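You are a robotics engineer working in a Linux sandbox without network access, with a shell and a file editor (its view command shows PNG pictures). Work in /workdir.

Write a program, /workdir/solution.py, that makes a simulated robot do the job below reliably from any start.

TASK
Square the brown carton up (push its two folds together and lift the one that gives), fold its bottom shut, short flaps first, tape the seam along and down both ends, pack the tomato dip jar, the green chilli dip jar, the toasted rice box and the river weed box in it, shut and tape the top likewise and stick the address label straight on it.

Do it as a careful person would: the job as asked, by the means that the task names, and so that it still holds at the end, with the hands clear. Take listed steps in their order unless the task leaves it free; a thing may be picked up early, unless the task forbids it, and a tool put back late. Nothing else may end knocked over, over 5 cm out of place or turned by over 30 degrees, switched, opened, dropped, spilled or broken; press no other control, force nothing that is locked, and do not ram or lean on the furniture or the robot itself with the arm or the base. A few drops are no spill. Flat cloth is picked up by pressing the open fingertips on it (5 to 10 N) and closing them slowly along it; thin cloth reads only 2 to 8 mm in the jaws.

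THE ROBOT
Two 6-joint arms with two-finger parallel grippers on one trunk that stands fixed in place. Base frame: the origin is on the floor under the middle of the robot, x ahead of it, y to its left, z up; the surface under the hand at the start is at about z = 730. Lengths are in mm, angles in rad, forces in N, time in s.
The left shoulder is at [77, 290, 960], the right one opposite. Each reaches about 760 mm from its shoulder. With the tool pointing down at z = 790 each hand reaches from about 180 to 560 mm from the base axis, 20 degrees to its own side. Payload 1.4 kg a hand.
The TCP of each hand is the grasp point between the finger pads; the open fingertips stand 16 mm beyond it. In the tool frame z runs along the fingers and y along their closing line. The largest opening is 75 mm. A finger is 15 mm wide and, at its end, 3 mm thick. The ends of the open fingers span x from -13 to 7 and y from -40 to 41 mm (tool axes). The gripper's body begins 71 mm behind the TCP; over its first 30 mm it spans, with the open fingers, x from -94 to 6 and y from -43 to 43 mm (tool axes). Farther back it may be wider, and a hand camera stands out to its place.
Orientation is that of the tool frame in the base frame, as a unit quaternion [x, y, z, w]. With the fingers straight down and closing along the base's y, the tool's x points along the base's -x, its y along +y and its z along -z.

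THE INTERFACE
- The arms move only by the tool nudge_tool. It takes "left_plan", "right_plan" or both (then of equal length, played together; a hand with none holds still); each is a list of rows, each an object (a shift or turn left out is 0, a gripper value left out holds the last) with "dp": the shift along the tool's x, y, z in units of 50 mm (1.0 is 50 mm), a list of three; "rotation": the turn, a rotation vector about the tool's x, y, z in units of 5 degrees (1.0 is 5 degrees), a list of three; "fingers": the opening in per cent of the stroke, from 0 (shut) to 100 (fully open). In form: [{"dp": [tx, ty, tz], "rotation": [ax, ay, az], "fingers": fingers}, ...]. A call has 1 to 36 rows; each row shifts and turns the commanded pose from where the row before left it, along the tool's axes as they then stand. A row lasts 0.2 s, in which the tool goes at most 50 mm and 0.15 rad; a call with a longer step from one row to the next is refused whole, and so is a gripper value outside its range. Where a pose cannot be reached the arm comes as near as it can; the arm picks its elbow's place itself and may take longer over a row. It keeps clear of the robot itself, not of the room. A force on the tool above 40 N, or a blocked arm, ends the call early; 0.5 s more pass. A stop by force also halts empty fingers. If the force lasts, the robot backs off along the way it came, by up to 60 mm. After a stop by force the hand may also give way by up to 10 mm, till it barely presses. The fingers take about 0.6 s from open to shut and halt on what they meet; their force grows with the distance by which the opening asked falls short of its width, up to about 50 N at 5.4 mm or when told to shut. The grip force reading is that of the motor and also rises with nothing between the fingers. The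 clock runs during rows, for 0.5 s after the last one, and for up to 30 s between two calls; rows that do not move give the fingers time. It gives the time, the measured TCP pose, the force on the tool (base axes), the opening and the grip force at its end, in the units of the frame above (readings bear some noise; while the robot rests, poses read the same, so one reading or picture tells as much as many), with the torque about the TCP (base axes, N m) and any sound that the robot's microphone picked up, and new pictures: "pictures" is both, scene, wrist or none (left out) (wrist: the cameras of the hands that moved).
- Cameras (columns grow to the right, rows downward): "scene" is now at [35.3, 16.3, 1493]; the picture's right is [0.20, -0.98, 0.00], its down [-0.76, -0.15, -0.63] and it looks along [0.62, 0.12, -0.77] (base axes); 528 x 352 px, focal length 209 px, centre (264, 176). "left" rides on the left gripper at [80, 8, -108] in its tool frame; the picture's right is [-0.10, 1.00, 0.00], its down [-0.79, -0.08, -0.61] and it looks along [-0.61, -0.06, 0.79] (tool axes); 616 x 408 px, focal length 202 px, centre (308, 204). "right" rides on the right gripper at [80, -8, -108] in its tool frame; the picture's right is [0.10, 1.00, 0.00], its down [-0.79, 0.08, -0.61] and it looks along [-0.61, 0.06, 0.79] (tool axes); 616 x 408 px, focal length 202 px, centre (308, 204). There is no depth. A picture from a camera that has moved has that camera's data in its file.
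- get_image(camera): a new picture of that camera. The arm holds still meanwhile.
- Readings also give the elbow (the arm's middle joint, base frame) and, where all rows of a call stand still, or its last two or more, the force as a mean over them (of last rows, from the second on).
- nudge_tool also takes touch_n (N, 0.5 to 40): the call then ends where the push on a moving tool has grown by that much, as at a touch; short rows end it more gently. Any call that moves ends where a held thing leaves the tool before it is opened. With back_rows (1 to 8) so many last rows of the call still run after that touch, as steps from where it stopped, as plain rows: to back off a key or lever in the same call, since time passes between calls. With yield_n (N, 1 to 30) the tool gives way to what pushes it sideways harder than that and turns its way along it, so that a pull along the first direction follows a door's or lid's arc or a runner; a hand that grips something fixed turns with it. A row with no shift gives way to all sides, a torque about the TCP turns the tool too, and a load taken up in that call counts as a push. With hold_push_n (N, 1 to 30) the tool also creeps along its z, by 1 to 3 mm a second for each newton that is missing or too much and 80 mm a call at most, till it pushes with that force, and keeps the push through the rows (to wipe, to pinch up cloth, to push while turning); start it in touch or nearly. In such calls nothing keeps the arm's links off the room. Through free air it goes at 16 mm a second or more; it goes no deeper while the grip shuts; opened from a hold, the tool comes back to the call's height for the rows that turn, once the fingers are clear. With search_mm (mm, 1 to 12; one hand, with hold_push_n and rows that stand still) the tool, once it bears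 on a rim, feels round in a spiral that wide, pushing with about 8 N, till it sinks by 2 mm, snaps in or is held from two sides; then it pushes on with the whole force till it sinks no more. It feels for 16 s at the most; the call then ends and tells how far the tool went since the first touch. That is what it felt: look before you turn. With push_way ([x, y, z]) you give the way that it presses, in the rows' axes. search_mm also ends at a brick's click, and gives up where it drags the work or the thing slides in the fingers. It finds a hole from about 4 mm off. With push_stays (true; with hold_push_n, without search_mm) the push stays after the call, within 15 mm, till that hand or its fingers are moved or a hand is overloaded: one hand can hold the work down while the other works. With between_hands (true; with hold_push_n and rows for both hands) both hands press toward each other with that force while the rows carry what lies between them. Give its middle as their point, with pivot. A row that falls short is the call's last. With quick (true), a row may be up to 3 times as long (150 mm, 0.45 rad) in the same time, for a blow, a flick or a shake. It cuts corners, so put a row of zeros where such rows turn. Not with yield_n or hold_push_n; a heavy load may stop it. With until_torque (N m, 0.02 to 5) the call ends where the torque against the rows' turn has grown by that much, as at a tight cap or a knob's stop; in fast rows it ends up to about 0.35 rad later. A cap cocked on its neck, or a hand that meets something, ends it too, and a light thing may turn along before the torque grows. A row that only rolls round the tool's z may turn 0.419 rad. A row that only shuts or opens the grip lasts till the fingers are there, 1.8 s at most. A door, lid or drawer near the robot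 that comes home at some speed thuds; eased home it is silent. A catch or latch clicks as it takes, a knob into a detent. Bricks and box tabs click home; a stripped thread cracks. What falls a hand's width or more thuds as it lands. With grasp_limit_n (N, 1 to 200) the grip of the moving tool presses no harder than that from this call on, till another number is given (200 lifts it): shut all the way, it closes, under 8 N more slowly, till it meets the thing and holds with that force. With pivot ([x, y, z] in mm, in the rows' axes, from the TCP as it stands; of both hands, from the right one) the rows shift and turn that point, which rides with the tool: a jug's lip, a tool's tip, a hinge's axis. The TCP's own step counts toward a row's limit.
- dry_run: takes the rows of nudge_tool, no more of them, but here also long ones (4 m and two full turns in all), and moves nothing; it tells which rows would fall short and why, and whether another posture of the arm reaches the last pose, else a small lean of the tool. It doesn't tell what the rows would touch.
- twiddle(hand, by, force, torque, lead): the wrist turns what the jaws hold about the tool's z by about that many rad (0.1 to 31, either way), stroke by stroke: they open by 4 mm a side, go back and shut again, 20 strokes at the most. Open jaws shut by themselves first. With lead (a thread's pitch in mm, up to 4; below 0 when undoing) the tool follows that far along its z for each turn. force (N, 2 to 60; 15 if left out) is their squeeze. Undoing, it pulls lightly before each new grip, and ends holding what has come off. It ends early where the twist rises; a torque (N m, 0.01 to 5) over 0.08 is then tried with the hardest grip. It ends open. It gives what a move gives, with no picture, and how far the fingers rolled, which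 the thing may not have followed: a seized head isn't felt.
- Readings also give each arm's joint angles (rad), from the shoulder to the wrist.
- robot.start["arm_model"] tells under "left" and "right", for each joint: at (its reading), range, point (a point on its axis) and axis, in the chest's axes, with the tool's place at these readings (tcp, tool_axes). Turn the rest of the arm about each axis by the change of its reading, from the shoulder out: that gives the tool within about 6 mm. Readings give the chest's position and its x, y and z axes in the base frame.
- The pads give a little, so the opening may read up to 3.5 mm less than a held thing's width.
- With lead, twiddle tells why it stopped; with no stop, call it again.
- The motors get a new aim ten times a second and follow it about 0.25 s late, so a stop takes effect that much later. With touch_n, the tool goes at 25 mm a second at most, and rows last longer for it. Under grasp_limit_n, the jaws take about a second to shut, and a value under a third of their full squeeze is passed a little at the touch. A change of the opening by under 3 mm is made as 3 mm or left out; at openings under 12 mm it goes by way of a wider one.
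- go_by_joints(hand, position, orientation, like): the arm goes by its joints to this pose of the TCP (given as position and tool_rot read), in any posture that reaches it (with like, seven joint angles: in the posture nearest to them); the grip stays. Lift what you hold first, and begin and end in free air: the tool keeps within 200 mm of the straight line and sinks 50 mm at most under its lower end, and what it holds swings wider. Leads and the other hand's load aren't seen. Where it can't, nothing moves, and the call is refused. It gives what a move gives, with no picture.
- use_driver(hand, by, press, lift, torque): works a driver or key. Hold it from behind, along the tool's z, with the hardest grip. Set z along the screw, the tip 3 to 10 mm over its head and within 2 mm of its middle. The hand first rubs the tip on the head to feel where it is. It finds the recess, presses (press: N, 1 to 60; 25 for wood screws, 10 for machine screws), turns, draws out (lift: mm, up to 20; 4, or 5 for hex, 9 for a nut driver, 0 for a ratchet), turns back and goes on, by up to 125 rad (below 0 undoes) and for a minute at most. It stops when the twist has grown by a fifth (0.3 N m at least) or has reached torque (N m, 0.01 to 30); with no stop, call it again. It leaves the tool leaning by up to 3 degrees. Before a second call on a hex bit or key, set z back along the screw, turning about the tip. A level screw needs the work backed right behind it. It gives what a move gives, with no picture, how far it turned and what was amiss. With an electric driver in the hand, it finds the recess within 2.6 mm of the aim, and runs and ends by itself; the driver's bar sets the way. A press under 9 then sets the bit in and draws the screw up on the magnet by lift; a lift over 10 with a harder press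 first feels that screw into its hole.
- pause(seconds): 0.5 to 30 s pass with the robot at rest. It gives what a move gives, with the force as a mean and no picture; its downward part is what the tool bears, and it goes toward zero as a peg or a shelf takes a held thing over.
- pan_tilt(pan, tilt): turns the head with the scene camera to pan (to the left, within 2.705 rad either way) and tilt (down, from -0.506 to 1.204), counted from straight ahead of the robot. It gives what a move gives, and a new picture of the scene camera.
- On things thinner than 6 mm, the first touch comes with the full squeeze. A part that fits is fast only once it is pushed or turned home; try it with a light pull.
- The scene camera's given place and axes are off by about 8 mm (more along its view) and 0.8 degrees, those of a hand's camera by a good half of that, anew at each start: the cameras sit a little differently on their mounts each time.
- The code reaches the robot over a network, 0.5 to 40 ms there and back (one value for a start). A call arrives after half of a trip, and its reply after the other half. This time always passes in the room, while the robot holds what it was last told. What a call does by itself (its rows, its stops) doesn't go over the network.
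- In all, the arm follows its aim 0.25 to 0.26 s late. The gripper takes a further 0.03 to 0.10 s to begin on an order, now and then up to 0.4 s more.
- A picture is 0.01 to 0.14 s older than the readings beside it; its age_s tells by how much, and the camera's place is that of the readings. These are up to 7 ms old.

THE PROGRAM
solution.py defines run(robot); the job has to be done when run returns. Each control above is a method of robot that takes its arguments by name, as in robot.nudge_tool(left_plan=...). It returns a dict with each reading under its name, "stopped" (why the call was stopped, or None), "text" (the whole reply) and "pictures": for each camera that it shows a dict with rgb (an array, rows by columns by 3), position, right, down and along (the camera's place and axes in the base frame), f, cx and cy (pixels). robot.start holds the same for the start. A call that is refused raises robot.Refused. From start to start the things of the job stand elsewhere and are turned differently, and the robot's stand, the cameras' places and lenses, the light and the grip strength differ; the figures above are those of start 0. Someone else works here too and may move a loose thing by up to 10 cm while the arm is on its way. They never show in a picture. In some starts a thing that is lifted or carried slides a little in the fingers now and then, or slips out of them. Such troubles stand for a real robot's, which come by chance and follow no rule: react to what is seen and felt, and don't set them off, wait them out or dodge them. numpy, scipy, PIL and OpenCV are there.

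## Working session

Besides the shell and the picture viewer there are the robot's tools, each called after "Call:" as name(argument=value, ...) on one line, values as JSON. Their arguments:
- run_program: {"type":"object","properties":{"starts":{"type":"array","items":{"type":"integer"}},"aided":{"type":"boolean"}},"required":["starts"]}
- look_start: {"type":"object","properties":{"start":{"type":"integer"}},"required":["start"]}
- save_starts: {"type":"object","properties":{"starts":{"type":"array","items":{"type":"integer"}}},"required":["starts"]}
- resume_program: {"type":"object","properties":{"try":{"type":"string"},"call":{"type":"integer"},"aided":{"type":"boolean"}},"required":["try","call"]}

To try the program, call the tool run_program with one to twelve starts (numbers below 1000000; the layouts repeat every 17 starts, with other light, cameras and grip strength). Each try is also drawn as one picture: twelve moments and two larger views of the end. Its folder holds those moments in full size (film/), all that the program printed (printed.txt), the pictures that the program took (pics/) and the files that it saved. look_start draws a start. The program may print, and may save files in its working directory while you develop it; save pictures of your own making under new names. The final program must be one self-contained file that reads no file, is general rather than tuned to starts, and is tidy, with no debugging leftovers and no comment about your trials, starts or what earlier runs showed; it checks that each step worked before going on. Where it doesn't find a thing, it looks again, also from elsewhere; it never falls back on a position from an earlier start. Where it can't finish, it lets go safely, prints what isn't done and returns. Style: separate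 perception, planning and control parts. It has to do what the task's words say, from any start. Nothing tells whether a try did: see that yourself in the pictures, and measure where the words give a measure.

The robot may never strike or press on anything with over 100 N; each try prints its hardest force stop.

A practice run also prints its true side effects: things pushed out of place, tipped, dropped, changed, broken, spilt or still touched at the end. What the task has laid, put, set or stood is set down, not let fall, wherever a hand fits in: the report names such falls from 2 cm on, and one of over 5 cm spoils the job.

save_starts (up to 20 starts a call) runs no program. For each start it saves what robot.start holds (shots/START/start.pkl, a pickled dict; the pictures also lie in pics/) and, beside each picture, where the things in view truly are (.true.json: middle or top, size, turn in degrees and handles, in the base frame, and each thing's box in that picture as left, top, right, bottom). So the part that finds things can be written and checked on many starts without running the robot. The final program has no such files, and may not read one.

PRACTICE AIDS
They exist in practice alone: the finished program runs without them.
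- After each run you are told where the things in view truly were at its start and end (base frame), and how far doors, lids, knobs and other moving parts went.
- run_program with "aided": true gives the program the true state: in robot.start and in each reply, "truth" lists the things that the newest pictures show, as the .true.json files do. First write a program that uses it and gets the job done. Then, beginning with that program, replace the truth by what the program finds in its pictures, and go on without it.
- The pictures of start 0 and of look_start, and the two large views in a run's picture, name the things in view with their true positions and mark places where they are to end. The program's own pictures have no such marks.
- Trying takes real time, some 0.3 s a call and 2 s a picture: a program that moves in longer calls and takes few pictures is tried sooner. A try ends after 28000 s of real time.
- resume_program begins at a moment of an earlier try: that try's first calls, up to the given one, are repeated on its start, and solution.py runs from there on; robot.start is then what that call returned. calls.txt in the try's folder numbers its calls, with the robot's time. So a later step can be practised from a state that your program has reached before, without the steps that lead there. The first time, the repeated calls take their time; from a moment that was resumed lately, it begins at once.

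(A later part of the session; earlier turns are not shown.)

```bash
cd /workdir && cat src/60_job.py devh.py fake.py lib.py
```

```text
# ======================================================================
# The job
# ======================================================================

class Job(Hands):
    """The steps of the job. Each can be begun anew after trouble."""

    def __init__(self, rig):
        super().__init__(rig)
        self.place = self.gun_home = None

    @property
    def carton(self):
        return self.world["carton"]

    def survey(self):
        """Find everything, and calibrate the arms and the cameras on it."""
        self.world.put(Thing("surroundings", [block((100, 900), (-900, 900), (0, 90)),
                                              block((690, 900), (-900, 900), (0, 400))]))
        self.park(self.left, self.right)
        first, views = self.eyes.find_table(), []
        if "carton" not in self.world.things:
            self.seek(Carton())
        for arm in (self.right, self.left):
            postures = self.plan.lookouts(arm, Planner.flat_frame(self.carton.pose).p, 11, (250, 400), 50)
            while postures:
                q = postures.pop(int(np.argmin([np.abs(q - arm.q_goal).max() for q in postures])))
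                try:
                    self.go(arm, q, 0)
                except Trouble:
                    continue
                views.append(self.rig.look(arm.name))
            self.park(arm)
        if not self.eyes.calibrate(first, views):
            raise Trouble("the cameras could not be calibrated")
        view = self.rig.look("scene")
        for kind in (Gun(), Label(), *GOODS):
            if kind.name not in self.world.things:
                self.seek(kind)
            elif not self.eyes.fit([view], self.world[kind.name], leeway(2, 2), 8):
                self.locate(self.world[kind.name])
        self.gun_home, self.place = self.world["tape gun"].pose, self.plan.work_place()

    def seek(self, kind):
        """Look all over the table, with both hands' cameras, for a thing that has not been seen yet."""
        for arm, side in ((self.left, 1), (self.right, -1)):
            for q in self.plan.lookouts(arm, self.world.table.pose((-100, 200 * side, 0)), 3, (280, 420), 50):
                self.go(arm, q)
                if self.eyes.discover(self.rig.look(arm.name), kind):
                    return self.park(arm)
            self.park(arm)
        raise Trouble(f"the {kind.name} was not found")

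    # ---------------------------------------------------------------- making room

    def clear(self, rooms, more_rooms=()):
        """Take the goods out of some rooms, to places that are outside further ones too."""
        for _ in range(10):
            inside = [good for good in self.world.goods() if distance(rooms, good.solids()[0].vertices()).min() < 2]
            if not inside:
                return
            movable = [good for good in inside if self.plan.move_away(good, [*rooms, *more_rooms])]
            if movable:
                self.move_away(movable[0].name, [*rooms, *more_rooms])
            else:
                self.pull_near(inside[0].name)
        raise Trouble("the table could not be cleared")

    def move_away(self, name, rooms):
        def plan(good):
            chosen = self.plan.move_away(good, rooms)
            if not chosen:
                raise Trouble(f"no way was found to move the {name}")
            hold = chosen[0]
            return chosen, lambda good: {hold.arm: Go(hold.hover(good.pose), hold.opening)}
        good, (hold, goal) = self.approach(name, plan)
        hold = self.pick(good, hold)
        self.locate(self.set_down(good, hold, goal), hold.arm)

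    def pull_near(self, name):
        raise Trouble("pull")

    def make_room(self):
        """Drag the flat carton to where both hands can square it, with the goods out of their way."""
        work_room = self.plan.work_room(self.place)
        self.locate(self.carton)
        if not self.plan.fold_pitches(Planner.flat_frame(self.carton.pose)):
            goal, haste = self.plan.squaring_place()
            self.clear(Planner.squaring_room(Planner.flat_frame(self.carton.pose), goal, haste), work_room)
            for _ in range(8):
                if self.plan.fold_pitches(Planner.flat_frame(self.carton.pose)):
                    break
                self.drag_carton(goal, haste)
            else:
                raise Trouble("the flat carton could not be brought to its place")
        here = Planner.flat_frame(self.carton.pose)
        self.clear(work_room, Planner.squaring_room(here, here, 1))

    def drag_carton(self, goal, haste):
        def plan(carton):
            start = Planner.flat_frame(carton.pose)
            length, angle = start.gap(goal)
            end = slide(start, goal, np.minimum(1, min(0.65 / (angle + 1e-3), 1 / haste if length > 40 else 1)), haste)
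            touches = self.plan.carton_drag(start, end)
            return (touches, end), lambda carton: {
                arm: Go(touch.pose(Planner.flat_frame(carton.pose), 30 * Z), 0) for arm, touch in touches.items()}
        carton, (touches, end) = self.approach("carton", plan)
        self.drag(Planner.flat_frame(carton.pose), end, touches, 4.0)
        self.locate(carton.at(end * Planner.flat_frame(carton.pose).inverse() * carton.pose), self.left, self.right)

    # ---------------------------------------------------------------- squaring and standing

    def square(self, attempt=0):
        """Push the folds together, lift the right one, and overbend the walls so that they rest square."""
        left, right = self.left, self.right

        def legs(frame, pitches, places, pushes=(None, None)):
            return {arm: Go(Planner.fold_tool(frame, side, pitch, *place), 0, push if push is None else frame.R @ push)
                    for arm, side, pitch, place, push in zip((left, right), (-1, 1), pitches, places, pushes)}

        def plan(carton):
            pitches = self.plan.fold_pitches(Planner.flat_frame(carton.pose))
            if not pitches:
                raise Trouble("the carton lies where it cannot be squared")
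            return pitches, lambda carton: legs(Planner.flat_frame(carton.pose), pitches, ((-197, 16), (197, 16)))

        def tips():
            return [frame.local(arm.pose(FINGERTIP))[::2] for arm in (left, right)]

        def push(rise, force):
            """Have the right fold where it is when its wall has risen by that angle."""
            place = fold + 150 * vec(cos(rise) - 1, sin(rise) - sin(Carton.FLAT))
            way = unit(vec(foot[0] - place[0], 0, (foot[1] - place[1]) * np.interp(rise, (50, 80), (1, 0))))
            force = min(norm(arm.bearable(force * frame.R @ way)) for arm in (left, right))
            self.move_all(legs(frame, pitches, (foot, place), (force * vec(-way[0], 0, 0) - 0.5 * Z, force * way)), speed=80)

        carton, pitches = self.approach("carton", plan)
        frame = Planner.flat_frame(carton.pose)
        self.move_all(legs(frame, pitches, ((-197, -5), (197, -5))), speed=30)
        heights = vec(*tips())[:, 1] + (0.5, (7.5, 5.5, 9.5)[attempt % 3])
        self.move_all(legs(frame, pitches, zip((-197, 197), heights)), speed=30)
        self.rig.settle(right, within=0.6)
        self.move_all(legs(frame, pitches, zip((-179, 179), heights)), speed=30)
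        foot, fold = np.column_stack([vec(*tips())[:, 0], heights])
        for rise, force in ((2.1, 3), (3, 6), (6, 9), (9, 12), (14, 12), (20, 9), (30, 7), (40, 6)):
            push(rise, force)
        if fold[0] - foot[0] - norm(np.subtract(*tips())) < 8:
            for rise, force in ((30, 4), (15, 3), (3, 1)):
                push(rise, force)
            raise Trouble("the fold did not give")
        for rise, force in ((55, 5), (70, 4), (85, 3), (100, 2.5)):
            push(rise, force)
        self.world.put(carton.folded(shear=120))
        for height in (135, 115):
            self.move_all(legs(frame, pitches, (foot, (fold[0] - 165, height)), (-0.5 * Z, -3 * Z)), speed=40)
        self.move(left, [legs(frame, pitches, [place], [0 * Z])[left] for place in (foot + (-30, 10), foot + (-90, 80))])
        for height in (80, 55, 40):
            self.move(right, Planner.fold_tool(frame, 1, pitches[1], fold[0] - 165, height), speed=60)
        self.move(left, Planner.fold_tool(frame, -1, pitches[0], foot[0] - 150, 190))
        self.move(right, Go(Planner.fold_tool(frame, 1, pitches[1], fold[0] - 150, 195), push=0 * Z), speed=45)
        self.world.put(carton.folded(shear=87))
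        self.park(right)
        if abs(self.locate(self.carton, left, spread=Carton.LOOSE).shear - 88) > 12:
            raise Trouble("the carton did not stay square")

    def upend(self, end):
        """Take the lying carton by its upper long flap and stand it with that end up."""
        def entry(carton, wall, hold, bend):
            return Pose((carton.flap(wall, end) * hold.pose).p, (carton.flap(wall, end, bend) * hold.pose).R)

        def plan(carton):
            wall, hold, bend, _ = chosen = self.plan.upend(end, self.place)
            return chosen, lambda carton: {hold.arm: Go(entry(carton, wall, hold, bend).backed(hold.way_in), hold.opening)}

        carton, (wall, hold, bend, goal) = self.approach("carton", plan, spread=Carton.LOOSE)
        arm = hold.arm
        self.move(arm, entry(carton, wall, hold, bend), speed=80)
        self.move(arm, Go((carton.flap(wall, end, bend) * hold.pose).moved(8 * Z), 30), speed=60)
        self.grip_card(hold)
        self.move(arm, [carton.at(Planner.upending(carton, goal, part)).flap(wall, end, bend * max(0, 1 - 3 * part))
                        * hold.pose for part in np.linspace(0, 1, 7)[1:]])
        self.stand(carton.at(goal).folded({(wall, end): 0}), wall, end, hold)

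    def stand(self, carton, wall, end, hold):
        """Lower the carton, held by a flap, to where it is to stand, and let it go."""
        self.world.put(carton)
        self.move(hold.arm, carton.flap(wall, end) * hold.pose, speed=50)
        self.rig.settle(hold.arm, within=2.5, tries=2)
        self.release(Hold(hold.arm, hold.pose, 30, 60))
        self.locate(carton, hold.arm, spread=Carton.LOOSE)

    def bring_to_place(self, end):
        """Carry the standing carton by a flap to the work place, unless it is there."""
        goal = self.carton.standing(self.place, end)

        def plan(carton):
            wall, hold = chosen = self.plan.shift(end, goal)
            return chosen, lambda carton: {hold.arm: Go(hold.hover(carton.flap(wall, end)), hold.opening)}

        for _ in range(3):
            length, angle = self.carton.pose.gap(goal)
            if length < 14 and angle < 0.1:
                return
            carton, (wall, hold) = self.approach("carton", plan, spread=Carton.LOOSE)
            self.move(hold.arm, carton.flap(wall, end) * hold.pose, speed=80)
            self.grip_card(hold)
            self.move(hold.arm, [(carton.at(carton.pose.towards(goal, part)).flap(wall, end) * hold.pose).moved(22 * Z)
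                                 for part in np.linspace(0, 1, 4)], speed=100)
            self.stand(carton.at(goal), wall, end, hold)
        raise Trouble("the carton could not be brought to the work place")


# ---------------------------------------------------------------- dev only
import pickle, os, sys, time, traceback
np.set_printoptions(precision=1, suppress=True, linewidth=200)
KEEP = ("command", "q_command", "q_goal", "lead", "push", "trim", "fingers", "load", "held", "holds", "adrift", "told_fingers", "read_pose", "q_read", "force", "width")
LOG, ARMS = [], {}


def plain(o):
    if isinstance(o, Arm): return ("Arm", o.name)
    if isinstance(o, Pose): return ("Pose", o.p.copy(), o.R.copy())
    if isinstance(o, dict): return {k: plain(v) for k, v in o.items()}
    if isinstance(o, (list, tuple)): return type(o)(plain(v) for v in o)
    if hasattr(o, "__dict__") and type(o).__name__ in globals(): return ("Obj", type(o).__name__, plain(vars(o)))
    return copy.deepcopy(o)


def unplain(o):
    if isinstance(o, tuple) and o and isinstance(o[0], str):
        if o[0] == "Arm": return ARMS[o[1]]
        if o[0] == "Pose": return Pose(o[1], o[2])
        if o[0] == "Obj":
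            x = object.__new__(globals()[o[1]]); vars(x).update(unplain(o[2])); return x
    if isinstance(o, dict): return {k: unplain(v) for k, v in o.items()}
    if isinstance(o, (list, tuple)): return type(o)(unplain(v) for v in o)
    return o


def log(*a): LOG.append(f"[{DevRig.n}] " + " ".join(map(str, a)))
def say(*a): log(*a); print(LOG[-1])


def describe(t):
    if t is None: return "None"
    o = f"{t.name[:6]} {t.pose.p.round(0)} yaw {heading(t.pose.R[:, 0]):.0f}"
    if isinstance(t, Carton):
        o += f" Y{(100 * t.pose.R[:, 1]).round(0)} sh {t.shear:.0f} " + " ".join(f"{w[0].upper()}{e[0]}={a:.0f}" for (w, e), a in t.flaps.items() if abs(a) > 2.5)
    return o


def true_carton(seen):
    T = {tuple(k.split()[2:4]): t for k, t in seen.items() if k.startswith("brown carton") and "inside" not in k}
    if len(T) < 3: return None
    c = Carton(Pose(), 90)
    for k, t in T.items():
        if k in c.flaps: c.flaps[k] = t["now"]
        if k[1:] == ("wall",): c.shear = 180 - t["now"] if k[0] == "back" else t["now"]
    P = c.panels(); A = [P[k or ("front", "wall")].pose.p for k in T]; B = [t["centre"] for t in T.values()]
    for k, t in T.items():
        if k in c.flaps: A.append(c.flap(*k).p); B.append(t["pivot"])
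    A, B = np.array(A), np.array(B, float)
    R = Rotation.align_vectors(B - B.mean(0), A - A.mean(0))[0].as_matrix()
    return c.at(Pose(B.mean(0) - R @ A.mean(0), R))


class DevRig(Rig):
    n = 0

    def __init__(self, robot):
        super().__init__(robot); ARMS.update(self.arms); self.views, self.seen = [], {}

    def call(self, control, **k):
        r = super().call(control, **k); DevRig.n += 1; self.last = r
        if r.get("truth"): self.seen = {t["name"]: t for t in r["truth"]}
        for l in r["text"].split("\n"):
            if l and not l.startswith(("stopped", "taken", "time", "left_", "right_", "chest", "head", "pictures", "left joints", "right joints", "truth")) and "so far" not in l: log("   >>", l[:200])
        if r.get("stopped"): log("   STOP", r["stopped"][:200])
        if control == "nudge_tool":
            log("    ", *[f"{a.name[0].upper()} {a.pose(FINGERTIP).round(0)} lag{(a.goal(FINGERTIP) - a.pose(FINGERTIP)).round(0)} p{a.push.round(0)} F{a.force.round(0)} w{a.width:.1f}" for a in self.arms.values() if a.name + "_plan" in k])
        return r

    def look(self, camera):
        v = super().look(camera)
        self.views.append(plain(dict({k: x for k, x in vars(v).items() if k != "cache"}, n=self.n, truth=self.last.get("truth"))))
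        return v


class DevJob(Job):
    def __init__(self, robot):
        real, self.snaps = robot.start, {}
        self.S = int(os.getcwd().split("start")[-1].split("/")[0]) if "start" in os.getcwd() else START
        if RESUME:
            self.snaps = pickle.load(open(f"/workdir/runs/{RESUME[0].replace('*', str(self.S))}/snaps.pkl", "rb"))
            robot.start = self.snaps["start"]
        self.snaps["start"] = robot.start
        super().__init__(DevRig(robot)); robot.start = real
        if RESUME:
            s = unplain(self.snaps[RESUME[1]]); DevRig.n = s["n"]
            self.snaps = {k: v for k, v in self.snaps.items() if k == "start" or v["n"] <= s["n"]}
            for h, a in self.rig.arms.items(): vars(a).update(s[h]); a.model.calibration = s["cal"][h]
            self.rig.calibration.scene = s["cal"]["scene"]; vars(self.world).update(s["world"]); vars(self).update(s["job"])
        find = self.eyes.find

        def logged(thing, *arms, **k):
            seen = find(thing, *arms, **k); t = ""
            if isinstance(thing, Carton): t = describe(true_carton(self.rig.seen))
            else: t = [(v["centre"], v["yaw"], v["tilt"]) for n, v in self.rig.seen.items() if n.endswith(thing.name)]
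            log("find", [a.name for a in arms], describe(seen), "| moved", seen and (seen.pose.p - thing.pose.p).round(0), "| TRUE", t)
            return seen
        self.eyes.find = logged

    def mark(self, name):
        s = {h: {k: getattr(a, k) for k in KEEP} for h, a in self.rig.arms.items()}
        s.update(n=DevRig.n, cal={"scene": self.rig.calibration.scene, **{h: a.model.calibration for h, a in self.rig.arms.items()}}, world=vars(self.world),
                 job={k: v for k, v in vars(self).items() if k not in ("rig", "left", "right", "world", "eyes", "plan", "snaps", "S")})
        self.snaps[name] = plain(s); say("==", name)

    def peek(self, tag="", cam="scene"):
        self.rig.look(cam); log(tag, "TRUE", describe(true_carton(self.rig.seen)))

    def save(self):
        pickle.dump(self.snaps, open("snaps.pkl", "wb")); pickle.dump(self.rig.views, open("views.pkl", "wb"))
        open("log.txt", "w").write("\n".join(LOG) + "\n"); print("calls", DevRig.n)


def _trace(cls, *names):
    for name in names:
        def wrapped(self, *a, _f=getattr(cls, name), _n=name, **k):
            t = time.process_time(); r = _f(self, *a, **k)
            log("plan", _n, f"{time.process_time() - t:.1f}s", brief(r)); return r
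        setattr(cls, name, wrapped)


def brief(r):
    if isinstance(r, Pose): return f"<{r.p.round(0)} x{(100 * r.R[:, 0]).round(0)} z{(100 * r.R[:, 2]).round(0)}>"
    if isinstance(r, Hold): return f"Hold({r.arm.name} {brief(r.pose)} {r.opening})"
    if isinstance(r, Touch): return f"Touch({r.point} z{(100 * r.R[:, 2]).round(0)} x{(100 * r.R[:, 0]).round(0)})"
    if isinstance(r, dict): return " ".join(brief(v) for v in r.values())
    if isinstance(r, (list, tuple)): return " ".join(brief(v) for v in r)
    return str(r)


_trace(Planner, *[n for n, f in vars(Planner).items() if callable(f) and not isinstance(f, staticmethod) and n not in
                  ("__init__", "other", "space", "lookouts", "press", "picks", "free_spots", "fold_demands")])


def run(robot):
    j = DevJob(robot)
    try: main(j)
    except Exception as e:
        log(traceback.format_exc()); say("!!", repr(e), *[f"{f.name}:{f.lineno}" for f in traceback.extract_tb(e.__traceback__)[2:]])
    finally: j.save()


RESUME = None
START = 5
"""kinematic stand-in with stub eyes: fake.py [starts] [v]; catches errors and unreachable poses before a real run"""
import pickle,os,numpy as np,sys,io,contextlib,time
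os.makedirs('/tmp/fk',exist_ok=True); os.chdir('/tmp/fk')
src=compile(open('/workdir/solution.py').read(),'solution.py','exec')
def one(S):
    g={}; exec(src,g); Pose,Rot=g['Pose'],g['Rotation']; S=g['START']=g['START'] if S is None else S
    class F:
        class Refused(Exception): pass
        def __init__(s):
            s.start=pickle.load(open(f'/workdir/shots/{S%17}/start.pkl','rb')); s.r=dict(s.start,stopped=None,text='',truth=None)
        def rep(s):
            r=dict(s.r)
            for h,a in g['ARMS'].items():
                q=s.q.setdefault(h,a.q_command); c=s.c.setdefault(h,a.command); q=q-s.lead.get(h,0)
                P=a.model.chain.forward(q); r[h+'_position']=P.p; r[h+'_tool_rot']=Rot.from_matrix(P.R).as_quat(); r[h+'_joint angles']=np.insert(q,2,0); r[h+'_grip_width']=s.w.setdefault(h,a.width)
            return r
        q,c,w,lead={},{},{},{}
        def nudge_tool(s,**k):
            s.rep(); fr=sys._getframe(); names=[]
            while fr: names.append(fr.f_code.co_name); ends=fr.f_locals['ends'] if fr.f_code.co_name=='play' else locals().get('ends'); fr=fr.f_back
            for h,a in g['ARMS'].items():
                for row in k.get(h+'_plan',[]):
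                    s.c[h]=s.c[h]*Pose(np.array(row['dp'])*50,g['exp_rot'](np.radians(np.array(row['rotation'])*5))); s.q[h]=a.model.chain.inverse(s.c[h])[0]
                    if 'fingers' in row: s.w[h]=row['fingers']*.75 or (45 if 'pick' in names else 21.8 if 'take_gun' in names else 2.7 if 'grip_card' in names else s.w[h]*(a.holds is not None))
                if a in ends: s.lead[h]=ends[a][3]*1.15/1.15+a.carrying(ends[a][2])
            return s.rep()
        def go_by_joints(s,hand,position,orientation,like):
            s.rep(); a=g['ARMS'][hand]; s.c[hand]=Pose(position,Rot.from_quat(orientation).as_matrix()); s.q[hand]=a.model.chain.inverse(s.c[hand])[0]; return s.rep()
        def __getattr__(s,n): return lambda **k: s.rep()
    def find(self,thing,*a,**k): return self.world.put(thing)
    def survey(j):
        W=pickle.load(open('/workdir/worlds.pkl','rb')); vars(j.world).update(g['unplain'](W[S%17 if S%17 in W else 5])); j.park(j.left,j.right)
        j.gun_home,j.place=j.world['tape gun'].pose,j.plan.work_place()
    g['Eyes'].find=find; g['Job'].survey=survey; g['FAKE']=True
    if 'fake_patches' in g: g['fake_patches']()
    o=io.StringIO(); t=time.time()
    with contextlib.redirect_stdout(o): g['run'](F())
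    L=o.getvalue().strip().split('\n'); os.replace('log.txt',f'/tmp/fk/log{S}.txt')
    print(S,f'{time.time()-t:.0f}s',*(L if 'v' in sys.argv else [l for l in L if '!!' in l] or ['ok',L[-1]]))
for S in [int(a) for a in sys.argv[1:] if a.isdigit()] or (range(17) if 'all' in sys.argv else [None]): one(S)
import glob,pickle,sys,time,json,warnings
warnings.filterwarnings('ignore')
exec(''.join(open(f).read() for f in sorted(glob.glob('/workdir/src/*.py')))+open('/workdir/devh.py').read())
def views(run):
    out=[]
    for d in pickle.load(open(glob.glob(f'/workdir/runs/{run}*/views.pkl')[0],'rb')):
        v=object.__new__(View); v.screens=[]; vars(v).update(unplain(d)); v.cache={}; out.append(v)
    return out
def job(run,mark):
    """a Job in the state of a run's mark, without a robot"""
    global RESUME
    RESUME=(glob.glob(f'/workdir/runs/{run}*')[0].split('/')[-1],mark)
    class R: start=None
    return DevJob(R())
def rect(v,F,xr,yr,z=0,sc=3,g=20):
    """picture of view v on plane z of frame F; x right, y up"""
    xs=np.arange(xr[0],xr[1],1/sc); ys=np.arange(yr[1],yr[0],-1/sc)
    P=np.stack([*np.meshgrid(xs,ys),np.full((len(ys),len(xs)),z)],-1)
    uv=(v.project(F(P))[0]-.5).astype(np.float32)
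    im=cv2.remap(np.ascontiguousarray(v.rgb[...,::-1]),uv[...,0],uv[...,1],cv2.INTER_CUBIC)
    if not g: return im
    ov=im.copy()
    for x in range(int(np.ceil(xr[0]/g))*g,int(xr[1]),g):
        u=int((x-xr[0])*sc); cv2.line(ov,(u,0),(u,im.shape[0]),(0,255,255),1); cv2.putText(im,str(x),(u+1,10),0,.35,(255,0,0))
    for y in range(int(np.ceil(yr[0]/g))*g,int(yr[1]),g):
        u=int((yr[1]-y)*sc); cv2.line(ov,(0,u),(im.shape[1],u),(0,255,255),1); cv2.putText(im,str(y),(0,u-1),0,.35,(255,0,0))
    return cv2.addWeighted(ov,.25,im,.75,0)
def draw(f,i=0,sc=2,pad=15):
    s=f.sightings[i]; im=cv2.resize(s.view.rgb[...,::-1],None,fx=sc,fy=sc,interpolation=cv2.INTER_CUBIC)
    for p,g,fo,t in zip(s.pixels,s.good,s.found,s.pixels+s.shifts[:,None]*s.normals):
        cv2.circle(im,tuple(((p*sc-.5)*4).astype(int).tolist()),4,(0,255,255) if g else (0,0,255) if fo else (255,0,0),-1,cv2.LINE_AA,2)
    if not len(s.pixels): return im
    lo=np.maximum(s.pixels.min(0)-pad,0)*sc; hi=(s.pixels.max(0)+pad)*sc
    return im[int(lo[1]):int(hi[1]),int(lo[0]):int(hi[0])]
def sheet(ims,cols,w,h,out='/workdir/pics/a.png'):
    o=[]
    for im in ims:
        k=min(w/im.shape[1],h/im.shape[0]); im=cv2.resize(np.ascontiguousarray(im),None,fx=k,fy=k,interpolation=cv2.INTER_AREA if k<1 else cv2.INTER_CUBIC)[:h,:w]; c=np.zeros((h,w,3),np.uint8); c[:im.shape[0],:im.shape[1]]=im; o.append(c)
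    o+=[o[0]*0]*(-len(o)%cols); cv2.imwrite(out,np.vstack([np.hstack(o[i:i+cols]) for i in range(0,len(o),cols)]))
```

```bash
cd /workdir && cat old/xlib.py
```

```text
def plan_pinch(b,c,path,axis,lead,at=vec(0,0,0)):
    """axis: carton axis from left hand to right hand"""
    L,R=b.left,b.right; out={}
    half=abs(axis@Carton.HALF)
    F=axes(axis,Y)   # z along pinch axis
    for arm,sg in ((L,1),(R,-1)):
        n=sg*axis    # pushing direction
        if arm is lead:
            a,s=grid(range(-45,46,5),range(0,360,10))
            Rr=axes(n,Y)@rz(s)@ry(a); tip=np.stack([np.where(a>0,-13,7)*(a!=0),0*a,0*a+16],-1)
            G=tip_pose(at-n*half,Rr,tip); P=[p*G for p in path]; op=66; cost=np.abs(a)/300
        else:
            a,s,r=grid((35,50,65),range(-60,61,20),range(0,360,20))
            Rr=axes(path[0].R@n,Z)@rz(s)@ry(-a)@rz(r)
            nl=np.swapaxes(Rr,1,2)@(path[0].R@n); tip=np.stack([np.where(nl[:,0]>0,7,-13),np.sign(nl[:,1])*3,0*a+16],-1)
            P=[tip_pose(p(at-n*half),rz(heading(p.R@n)-heading(path[0].R@n))@Rr,tip) for p in path]; op=0; cost=a/300+np.abs(s)/400
        m=np.full(len(a),1.)
        for i,(p,Pi) in enumerate(zip(path,P)):
            k=np.nonzero(m>0)[0]
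            sp=b.space(arm,op,other=False); sp.near=c.copy(p).solids()
            row=[Pi[k]]+([Pi[k].moved(-30*p.R@n)] if i in (0,len(path)-1) else [])+([P[i-1][k]] if i else [])
            m[k]=np.minimum(m[k],sp.rate(Pose.stack(row[:2] if i in (0,len(path)-1) else row[:1],1),enough=12))
        i=int(np.argmax(m-cost)); print(arm.name,'a',a[i],'s',s[i],'merit',round(m[i],2))
        out[arm]=([Pi[i] for Pi in P],tip[i],op,n)
    return out

def pinch(b,c,path,axis,lead,at=vec(0,0,0),F=6,peek=()):
    L,R=b.left,b.right
    plan=plan_pinch(b,c,path,axis,lead,at)
    def step(i,gap,f,w=0):
        return {a.name:Go(P[i].moved(-gap*path[i].R@n),push=f*path[i].R@n+w*Z,at=tip) for a,(P,tip,op,n) in plan.items()}
    for a,(P,tip,op,n) in plan.items(): b.go(a,P[0].moved(-30*path[0].R@n),op,carton=c)
    b.move(**step(0,10,0)); b.settle(L,R); b.state('near')
    b.move(**step(0,0,0),speed=40); b.move(**step(0,0,F),speed=50); b.state('pinch'); b.box()
    for i in range(1,len(path)):
        b.move(**step(i,0,F,.6*(i<len(path)-1)),speed=90,spin=.5)
        if i in peek: b.state(); b.box(i); print('      want',path[i].p.round(0),(100*path[i].R[:,1]).round(0))
    b.move(**step(-1,0,0),speed=50); b.move(**step(-1,30,0),speed=60); b.box('free')

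def shift_by_flap(b,c,goal,end,walls=('front','back','left','right')):
    best=(-9,)
    for arm in (b.left,b.right):
        for wall in walls:
            if abs(c.flaps[wall,end])>15: continue
            u,a,f=grid((-30,0,30),range(-60,61,15),(0,180))
            G=c.flap(wall,end)*Pose(np.stack([u,50+0*u,0*u],-1),rz(a)@axes(-Y,X)@rz(f))
            P=c.pose*G
            m=b.space(arm,40,carton=c,other=False).rate(Pose.stack([P.backed(55),P],1),enough=8)
            m=np.minimum(m,b.space(arm,40,other=False).rate(Pose.stack([c.pose.towards(goal,t)*G for t in (0,.5,1)]+[(goal*G).backed(55)],1)))
            s=m-np.abs(u)/300-np.abs(a)/500; i=int(np.argmax(s))
            if s[i]>best[0]: best=(s[i],arm,wall,G[i],u[i],a[i])
    s,arm,wall,G,u,a=best; print(arm.name,wall,u,a,round(s,2)); h=arm.name; P=c.pose*G
    b.go(arm,P.backed(55),40,carton=c); b.settle(arm); b.move(**{h:P},speed=80); b.grip(arm,0)
    b.move(**{h:[c.pose.towards(goal,t).moved(25*Z)*G for t in (0,.33,.66,1)]+[(goal*G).moved(3*Z)]},speed=100); b.settle(arm,within=3,tries=1)
    b.grip(arm,40); b.move(**{h:(goal*G).backed(65)},speed=90)



def hold_flap(b,c,arm,wall,end,towards,turn=0):
    u,a,f,bend=grid((40,60,75),range(-90,91,10),(0,180),(-10,0,8))
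    bend=bend+c.flaps[wall,end]*(c.flaps[wall,end]>15); F=c.flap(wall,end); u=u*np.sign((c.pose.R@F.R[:,0])@towards)
    g=Pose(np.stack([u,55+0*u,0*u],-1),rz(a)@axes(-Y,X)@rz(f)); P=c.pose*c.flap(wall,end,bend)*g
    m=b.space(arm,40,carton=c).rate(Pose.stack([P.backed(55),P],1),enough=6,supple=.15)
    if turn:
        c2=c.copy(); c2.flaps.update({(w,end):90 for w in('left','right')}); c2.flaps[wall,end]=turn
        Q=c.pose*c2.flap(wall,end)*g
        m=np.minimum(m,b.space(arm,20,carton=c2,touch=True,other=False,free_balls=FINGER_BALLS).rate(Pose.stack([P,c.pose*c2.flap(wall,end,turn/2)*g,Q,Q.backed(50)],1)[:,2:],enough=4,supple=.15))
    i=int(np.argmax(m+np.abs(u)/300-np.abs(a)/900-np.abs(bend-c.flaps[wall,end])/40-.3*P.R[:,:,2]@towards)); print('hold',u[i],a[i],f[i],bend[i],round(m[i],2)); P=P[i]
    b.go(arm,P.backed(55),40,carton=c); b.settle(arm); b.move(**{arm.name:P},speed=80); b.grip(arm,0); print('   width',arm.width)
    c.flaps[wall,end]=bend[i]
    return g[i]

def flap_torque(wall,a):
    return (1.4 if wall in('front','back') else 1)*(0.08+0.55*np.radians(a-.6*max(0,a-10)))

_z=np.arange(16,-40,-2.)
FINGER=np.array([(x,y,z) for z in _z for x in (6.5,np.interp(-z,(-16,0,20,35,45),(-13,-22,-42,-62,-94))) for y in np.array((1,-1))*np.interp(-z,(-16,20,55),(3,10,25))])
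TIP=vec(-3,0,16)
def touching(F,Rm,u,rho):
    """tool poses whose shut fingers just touch the outer face of flap frame F; also the push per unit of normal force"""
    Rl=F.R.T@Rm; P=(FINGER-TIP)@np.swapaxes(Rl,-1,-2)
    def depth(rho): return np.where(P[...,1]+rho<=75,P[...,2],-99).max(-1)
    slope=np.clip((depth(rho-6)-depth(rho+2))/8,0,1.5)
    tip=F(np.stack(np.broadcast_arrays(u,rho,-1.75-depth(rho)),-1))
    return tip_pose(tip,Rm,TIP),(F.R[:,2]-slope[...,None]*F.R[:,1])

def pushed_to(c,wall,end,pose):
    P=(c.pose*c.flap(wall,end,0)).local(pose(FINGER)); rho=np.hypot(P[:,1],P[:,2])
    a=np.degrees(np.arctan2(P[:,2],P[:,1])+1.75/rho)
    return a[rho<=max(75,rho.min()+1)].max(),rho.min()

def plan_push(b,c,arm,wall,end,target,along,other=True):
    az=heading(c.pose.p-arm.model.chain.base)
    p,s,r=grid(range(-10,61,10),range(-60,61,10),range(-120,121,15))
    Rm=down(az,p)@rx(s)@rz(r)
    u=along*np.sign(c.flap(wall,end).R[:,0]@(X if wall in('front','back') else Z))
    def at(c,a,k,off=0):
        F=c.pose*c.flap(wall,end,a)
        P,n=touching(F,Rm[k],u,np.interp(a,(0,60),(52,61))); return P.moved(-off*F.R[:,2]),n
    slope=lambda a:np.sqrt(np.maximum(norm(at(c,a,slice(None))[1])**2-1,0))
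    edge=slope(70)+slope(target); m=np.where((edge<.3)&(slope(0)<1.45),1.,-1)
    for a,off in ((0,15),(45,0),(90,0),(target,0)):
        k=np.nonzero(m>0)[0]; c2=c.copy(); c2.flaps[wall,end]=a
        sp=b.space(arm,0,other=other,free_balls=FINGER_BALLS-8); P=c2.panels(); sp.near=[P.pop((wall,end)).placed(c.pose)]
        sp.solids+=[s_.placed(c.pose) for kk,s_ in P.items() if not(kk[1]==end and c.flaps[kk]>75 )]
        m[k]=np.minimum(m[k],sp.rate(at(c,a,k,off)[0][:,None],enough=12,supple=.2))
    cost=.5*(1+Rm[:,2,2])+.2*np.abs(slope(0)-.6)+edge
    i=int(np.argmax(np.where(m>0,m-cost-np.abs(r)/900,-9))); print(arm.name,wall,'p s r',p[i],s[i],r[i],'m',round(m[i],2),'d',Rm[i,:,2]*100,'x',Rm[i,:,0]*100,'slope',slope(0)[i].round(2))
    return lambda c,a,off=0: at(c,a,i,off)

def crease(b,c,arm,wall,end,target,holder,along=0,pin=6,log=True):
    at=plan_push(b,c,arm,wall,end,target,along); h=arm.name
    a=c.flaps[wall,end]
    b.go(arm,at(c,a,18)[0],0,carton=c); b.settle(arm)
    b.move(**{h:at(c,a)[0],holder.name:Go(push=-pin*Z)},speed=60)
    held=holder.pose.p; extra=0; c0=c.pose; c=c.copy()
    for i in range(22):
        goal=min(a+16,target+4); P,n=at(c,goal)
        f=np.clip(flap_torque(wall,goal)/.065+extra,0,17)*n
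        b.move(**{h:Go(P,push=f,at=TIP),holder.name:Go(push=-f*(1,1,0)-pin*Z,at=vec(0,0,0))},speed=70)
        c.pose=c0.moved((holder.pose.p-held)*(1,1,0))
        a,rho=pushed_to(c,wall,end,arm.pose)
        way=unit(n); k=1/(way@np.linalg.solve(arm.model.stiffness(arm.q,TIP),way))
        extra+=.6*k*np.radians(goal-a)*60
        if log: print(f'[{b.n}] goal {goal:.0f} at {a:.0f} rho {rho:.0f} f {norm(f):.1f} k {k:.2f} shift',c.pose.p-c0.p,'lag',arm.lag,'F',arm.force.round(0))
        if log and i%4==3: b.box()
        if a>target-3: break
    return c,at,a

def relax(b,c,arm,at,a,back,holder=None):
    w={arm.name:[Go(at(c,a)[0],push=0*Z)]+[at(c,t)[0] for t in np.linspace(a,back,4)[1:]]+[at(c,back)[0].moved(25*Z)]}
    if holder: w[holder.name]=Go(push=0*Z)
    b.move(**w,speed=70)

def turn_flap(b,c,arm,wall,end,g,angles):
    b.move(**{arm.name:[Go(c.pose*c.flap(wall,end,t)*g,push=-3*Z,at=vec(0,0,0)) for t in angles]},speed=60,spin=.5)

def let_go(b,c,arm,wall,end,g,angles):
    P=[c.pose*c.flap(wall,end,t)*g for t in angles]
    b.move(**{arm.name:[Go(p,push=0*Z) for p in P]},speed=60,spin=.5); b.grip(arm,30); b.move(**{arm.name:P[-1].backed(55)},speed=80)

def plan_shut(b,c,end,x,arm):
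    up=Carton.ENDS[end]*c.pose.R[:,1]; right=c.pose.R[:,0]*np.sign(c.pose.R[:,0]@-Y)
    lean,tip,f=grid(range(30,66,5),(0,),(1,-1))
    Rm=axes(-up*cos(lean)[:,None]+right*sin(lean)[:,None],f[:,None]*right)
    def at(a,k):
        corner=np.stack([np.where(f[k]>0,-13,7),0*f[k],16+0*f[k]],-1)
        return tip_pose(c.pose.p+right*x+up*(48+3.5+64*cos(a)),Rm[k],corner),corner
    k=np.arange(len(f)); sp=b.space(arm,60,other=False); c2=c.copy(); c2.flaps.update({(w,end):90 for w in Carton.HINGE}); sp.near=c2.solids()
    m=sp.rate(Pose.stack([at(a,k)[0] for a in (0,45,90)],1)); print('shut',np.c_[lean,f,m*100].astype(int).tolist())
    i=int(np.argmax(m-np.abs(lean-45)/100))
    return lambda a:at(a,i)

def gun_at(S,u,h,tilt):
    """S: seam frame (origin top middle, x = way of taping, z up). roller centre at (u,0,h); tilt of the handle toward +x"""
    R=ry(tilt)@np.array([[0,-1,0],[0,0,1],[-1,0,0.]])
    return S*Pose(np.stack(np.broadcast_arrays(u,0.,h),-1)-apply(R,Gun.ROLLER),R)

def standing(x,y,hd,end):
    """carton pose standing with the given end up on the open flaps"""
    up=Carton.ENDS[end]
    return Pose((x,y,TABLE+123.5),rz(hd)@np.array([[1,0,0],[0,0,-up],[0,up,0.]]))

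def gun_pose(b):
    t=b.T['red tape gun']; return b.gauge*Pose(t['centre']-29*Z,rz(t['yaw']))

def take_gun(b,G,g,c):
    R=b.right; P=G*g
    b.go(R,P.backed(70),55,carton=c); b.settle(R); b.move(right=P.backed(15),speed=80); b.settle(R,tries=1); b.move(right=P,speed=50); b.grip(R,0); b.state('gun',arms=[R])
    g=G.inverse()*R.pose; R.load=(Gun.WEIGHT,g.inverse()(Gun.BALANCE))
    return g

def lay_gun(b,G,g):
    R=b.right
    b.move(right=(G*g).moved(12*Z),speed=80); b.settle(R,tries=2); b.move(right=G*g,speed=40); R.load=(0.,np.zeros(3)); R.trim=R.trim*0
    b.move(right=G*g,speed=40); b.state('laid',arms=[R]); b.grip(R,55); b.move(right=(G*g).backed(75))

def shut_both(b,c,end,x=-55):
    L=b.left; at=plan_shut(b,c,end,x,L)
    b.go(L,at(20)[0],75,carton=c); b.settle(L)
    P0,t=at(90); top=P0(t)[2]; op=75; L.push=0*Z
    for i in range(22):
        h=L.pose(t)[2]-top
        op=min(op,np.interp(h,(4,14,24,32,38),(24,32,46,60,75)))
        goal=max(h-14,-6)
        b.move(left=Go(P0.moved(goal*Z),op,L.push,t),speed=70)
        lag=L.goal(t)-L.pose(t); push=L.push+.9*L.model.stiffness(L.q,t)@lag; L.push=push*min(1,28/norm(push))
        if h<3: break
    b.state(f'shut {L.push}',arms=[L])

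def seam(c,end):
    up=Carton.ENDS[end]*c.pose.R[:,1]; way=c.pose.R[:,0]*np.sign(c.pose.R[:,0]@Y)
    return Pose(c.pose.p+49.75*up,axes(up,way))

def gun_balls(g):
    return np.vstack([s.placed(g.inverse()).balls(24) for s in Gun.SOLIDS])

def tape_truth(b):
    for k,t in b.seen.items():
        if 'tape' in k: print('    ',k,{a:v for a,v in t.items() if a not in('name','box','size','handles','foot_top_z')})


def roll(b,S,g,path,tag='',speed=45):
    """path rows: u,h,tilt,normal angle (0 = +x, 90 = down, 180 = -x),force"""
    R=b.right; at=g.inverse()(Gun.ROLLER); drag=b.mem.get('drag',0.); way=[]
    for u,h,t,a,f in path:
        n=S.R@vec(cos(a),0,-sin(a)); d=S.R@vec(sin(a),0,cos(a))
        way.append(Go(gun_at(S,u,h,t)*g,push=f*n+drag*d,at=at))
    b.move(right=way,speed=speed,spin=.4,soft=True)
    lag=R.goal(at)-R.pose(at); b.mem['drag']=np.clip(drag+.6*(d@R.model.stiffness(R.q,at)@d)*(lag@d),0,4)
    G=(S.inverse()*R.pose*g.inverse()).R
    print(f'[{b.n}]',tag,(u,h,t),'roller',S.local(R.pose(at)),f'tilt {np.degrees(np.arctan2(-G[0,0],-G[2,0])):.0f} yaw {heading(G[:,2])-90:.0f} roll {np.degrees(G[2,2]):.0f}',f'drag {b.mem["drag"]:.1f}')

def plan_press(b,c,S,g,gun_poses):
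    L,R=b.left,b.right
    u,v,p,s,r=grid((-20,15,50),(-55,-30,0),(30,40,50,60),range(-60,61,15),range(-120,121,20))
    at=S(np.stack([u,v,0*u],-1)); Rm=down(heading(at-L.model.chain.base),p)@rx(s)@rz(r)
    low=np.argmin((Rm@FINGER[:4].T)[:,2],-1); tip=FINGER[low]; P=tip_pose(at,Rm,tip)
    balls=[body_balls(R.model,b.ik(R,G*g),22,gun_balls(g)) for G in gun_poses]
    sp=b.space(L,0,carton=c,touch=True,skip=('gun',),free_balls=14); sp.other=(np.vstack([x[0] for x in balls]),np.concatenate([x[1] for x in balls]))
    m=sp.rate(Pose.stack([P,P.moved(30*Z)],1),enough=15)
    cost=np.abs(v)/200+.6*(1+Rm[:,2,2]); i=int(np.argmax(np.where(m>0,m-cost,-9))); print('press',u[i],v[i],p[i],s[i],r[i],m[i].round(2),(m>0).sum(),Rm[i][:,2]*100)
    return P[i],tip[i]
```

```bash
cd /workdir && cat maps.py mkworlds.py last.sh mont.py; ls runs | tail -30; ls shots
```

```text
from lib import *
import json
T=pickle.load(open('things.pkl','rb'))
print(list(T[5].keys())); print(T[5]['address label'])
W,H=330,300
def px(p): return np.stack([(520-p[...,1])*.27,(1080-p[...,0])*.27],-1).astype(np.int32)
ims=[]
for s in range(17):
    im=np.full((H,W,3),255,np.uint8)
    for g in range(200,1000,200): cv2.line(im,tuple(px(vec(g,520)).tolist()),tuple(px(vec(g,-700)).tolist()),(225,225,225))
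    for g in range(-600,500,200): cv2.line(im,tuple(px(vec(0,g)).tolist()),tuple(px(vec(1080,g)).tolist()),(225,225,225) if g else (170,170,170))
    for k,t in T[s].items():
        P=Pose(t['centre'],rz(t['yaw'])); h=vec(*t.get('size',(20,20,20)))/2
        col=(0,0,255) if 'tomato' in k else (0,160,0) if 'chilli' in k else (0,190,220) if 'rice' in k else (160,160,0) if 'weed' in k else (120,120,120)
        if 'gun' in k:
            for so in Gun().shape[:3]:
                so=so.placed(P); cv2.polylines(im,[px(so.pose(vec((1,1,0),(1,-1,0),(-1,-1,0),(-1,1,0))*so.half))],True,(0,0,200))
        else: cv2.polylines(im,[px(P(vec((1,1,0),(1,-1,0),(-1,-1,0),(-1,1,0))*h))],True,col,2)
    tr={t['name']:t for t in (lambda j: j if isinstance(j,list) else j['things'])(json.load(open(f'shots/{s}/pics/000_scene.true.json')))}
    b=object.__new__(DevRig); b.seen=b.T=tr; b.gauge=Pose(); c=b.true_carton()
    for k,so in c.panels().items():
        if k[0] in('left','back'):
            so=so.placed(c.pose); cv2.polylines(im,[px(so.pose(vec((1,1,0),(1,-1,0),(-1,-1,0),(-1,1,0))*so.half))],True,(30,90,160) if k[1]!='bottom' else (200,0,200))
    for y in(300,-300): cv2.circle(im,tuple(px(vec(60,y)).tolist()),5,(0,0,0),-1)
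    cv2.putText(im,str(s),(5,20),0,.7,(0,0,0),2); cv2.rectangle(im,(0,0),(W-1,H-1),(0,0,0)); ims.append(im[40:])
ims.append(ims[0]*0)
cv2.imwrite('pics/a.png',np.vstack([np.hstack(ims[i:i+6]) for i in range(0,18,6)]))
from lib import *
W={}
for s in range(17):
    fs=sorted(glob.glob(f'runs/*_start{s}/snaps.pkl'))
    for f in fs[::-1]:
        sn=pickle.load(open(f,'rb'))
        if 'survey' in sn: W[s]=sn['survey']['world']; break
    else:
        if s>8: continue
        st=sn=pickle.load(open(f'runs/070_start{s}/snaps.pkl','rb'))['start']; v=views(f'070_start{s}')[2]; v.cast,v.table_level=View('scene',st['pictures']['scene']).balance(); v.blockers=np.zeros((0,4))
        w=World(); w.set_table(Table(v)); e=Eyes(None,w)
        for k in (Carton(),Gun(),Label(),*GOODS): e.discover(v,k)
        W[s]=plain(vars(w))
pickle.dump(W,open('worlds.pkl','wb')); print({s:len(w['things']) for s,w in W.items()})
#!/bin/sh
# last.sh n cols scale [pattern]: montage of the last n pictures of the newest run
d=${D:-$(ls -d runs/*/ | tail -1)}; python mont.py pics/a.png $2 $3 $(ls $d/pics/*$4.png | grep -v /000_ | tail -$1)
import sys
from PIL import Image, ImageDraw
import os
# usage: mont.py out cols scale files...
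out,cols,sc=sys.argv[1],int(sys.argv[2]),float(sys.argv[3]); fs=sys.argv[4:]
ims=[Image.open(f).convert('RGB') for f in fs]
ims=[i.resize((int(i.width*sc),int(i.height*sc)),Image.LANCZOS) for i in ims]
w=max(i.width for i in ims);h=max(i.height for i in ims)
W=Image.new('RGB',(w*cols,h*((len(ims)+cols-1)//cols)))
d=ImageDraw.Draw(W)
for k,i in enumerate(ims):
    W.paste(i,((k%cols)*w,(k//cols)*h)); d.text(((k%cols)*w+3,(k//cols)*h+3),os.path.basename(fs[k]),fill=(255,255,0))
W.save(out)
049_start5
050_start5
051_start5
052_start5
053_start5
054_start5
055_start5
056_start5
057_start5
058_start5
059_start5
060_start5
061_start5
062_start5
063_start5
064_start5
065_start5
066_start5
067_start5
068_start5
069_start5
070_start0
070_start1
070_start2
070_start3
070_start4
070_start5
070_start6
070_start7
070_start8
0
1
10
11
12
13
14
15
16
2
3
4
5
6
7
8
9
```

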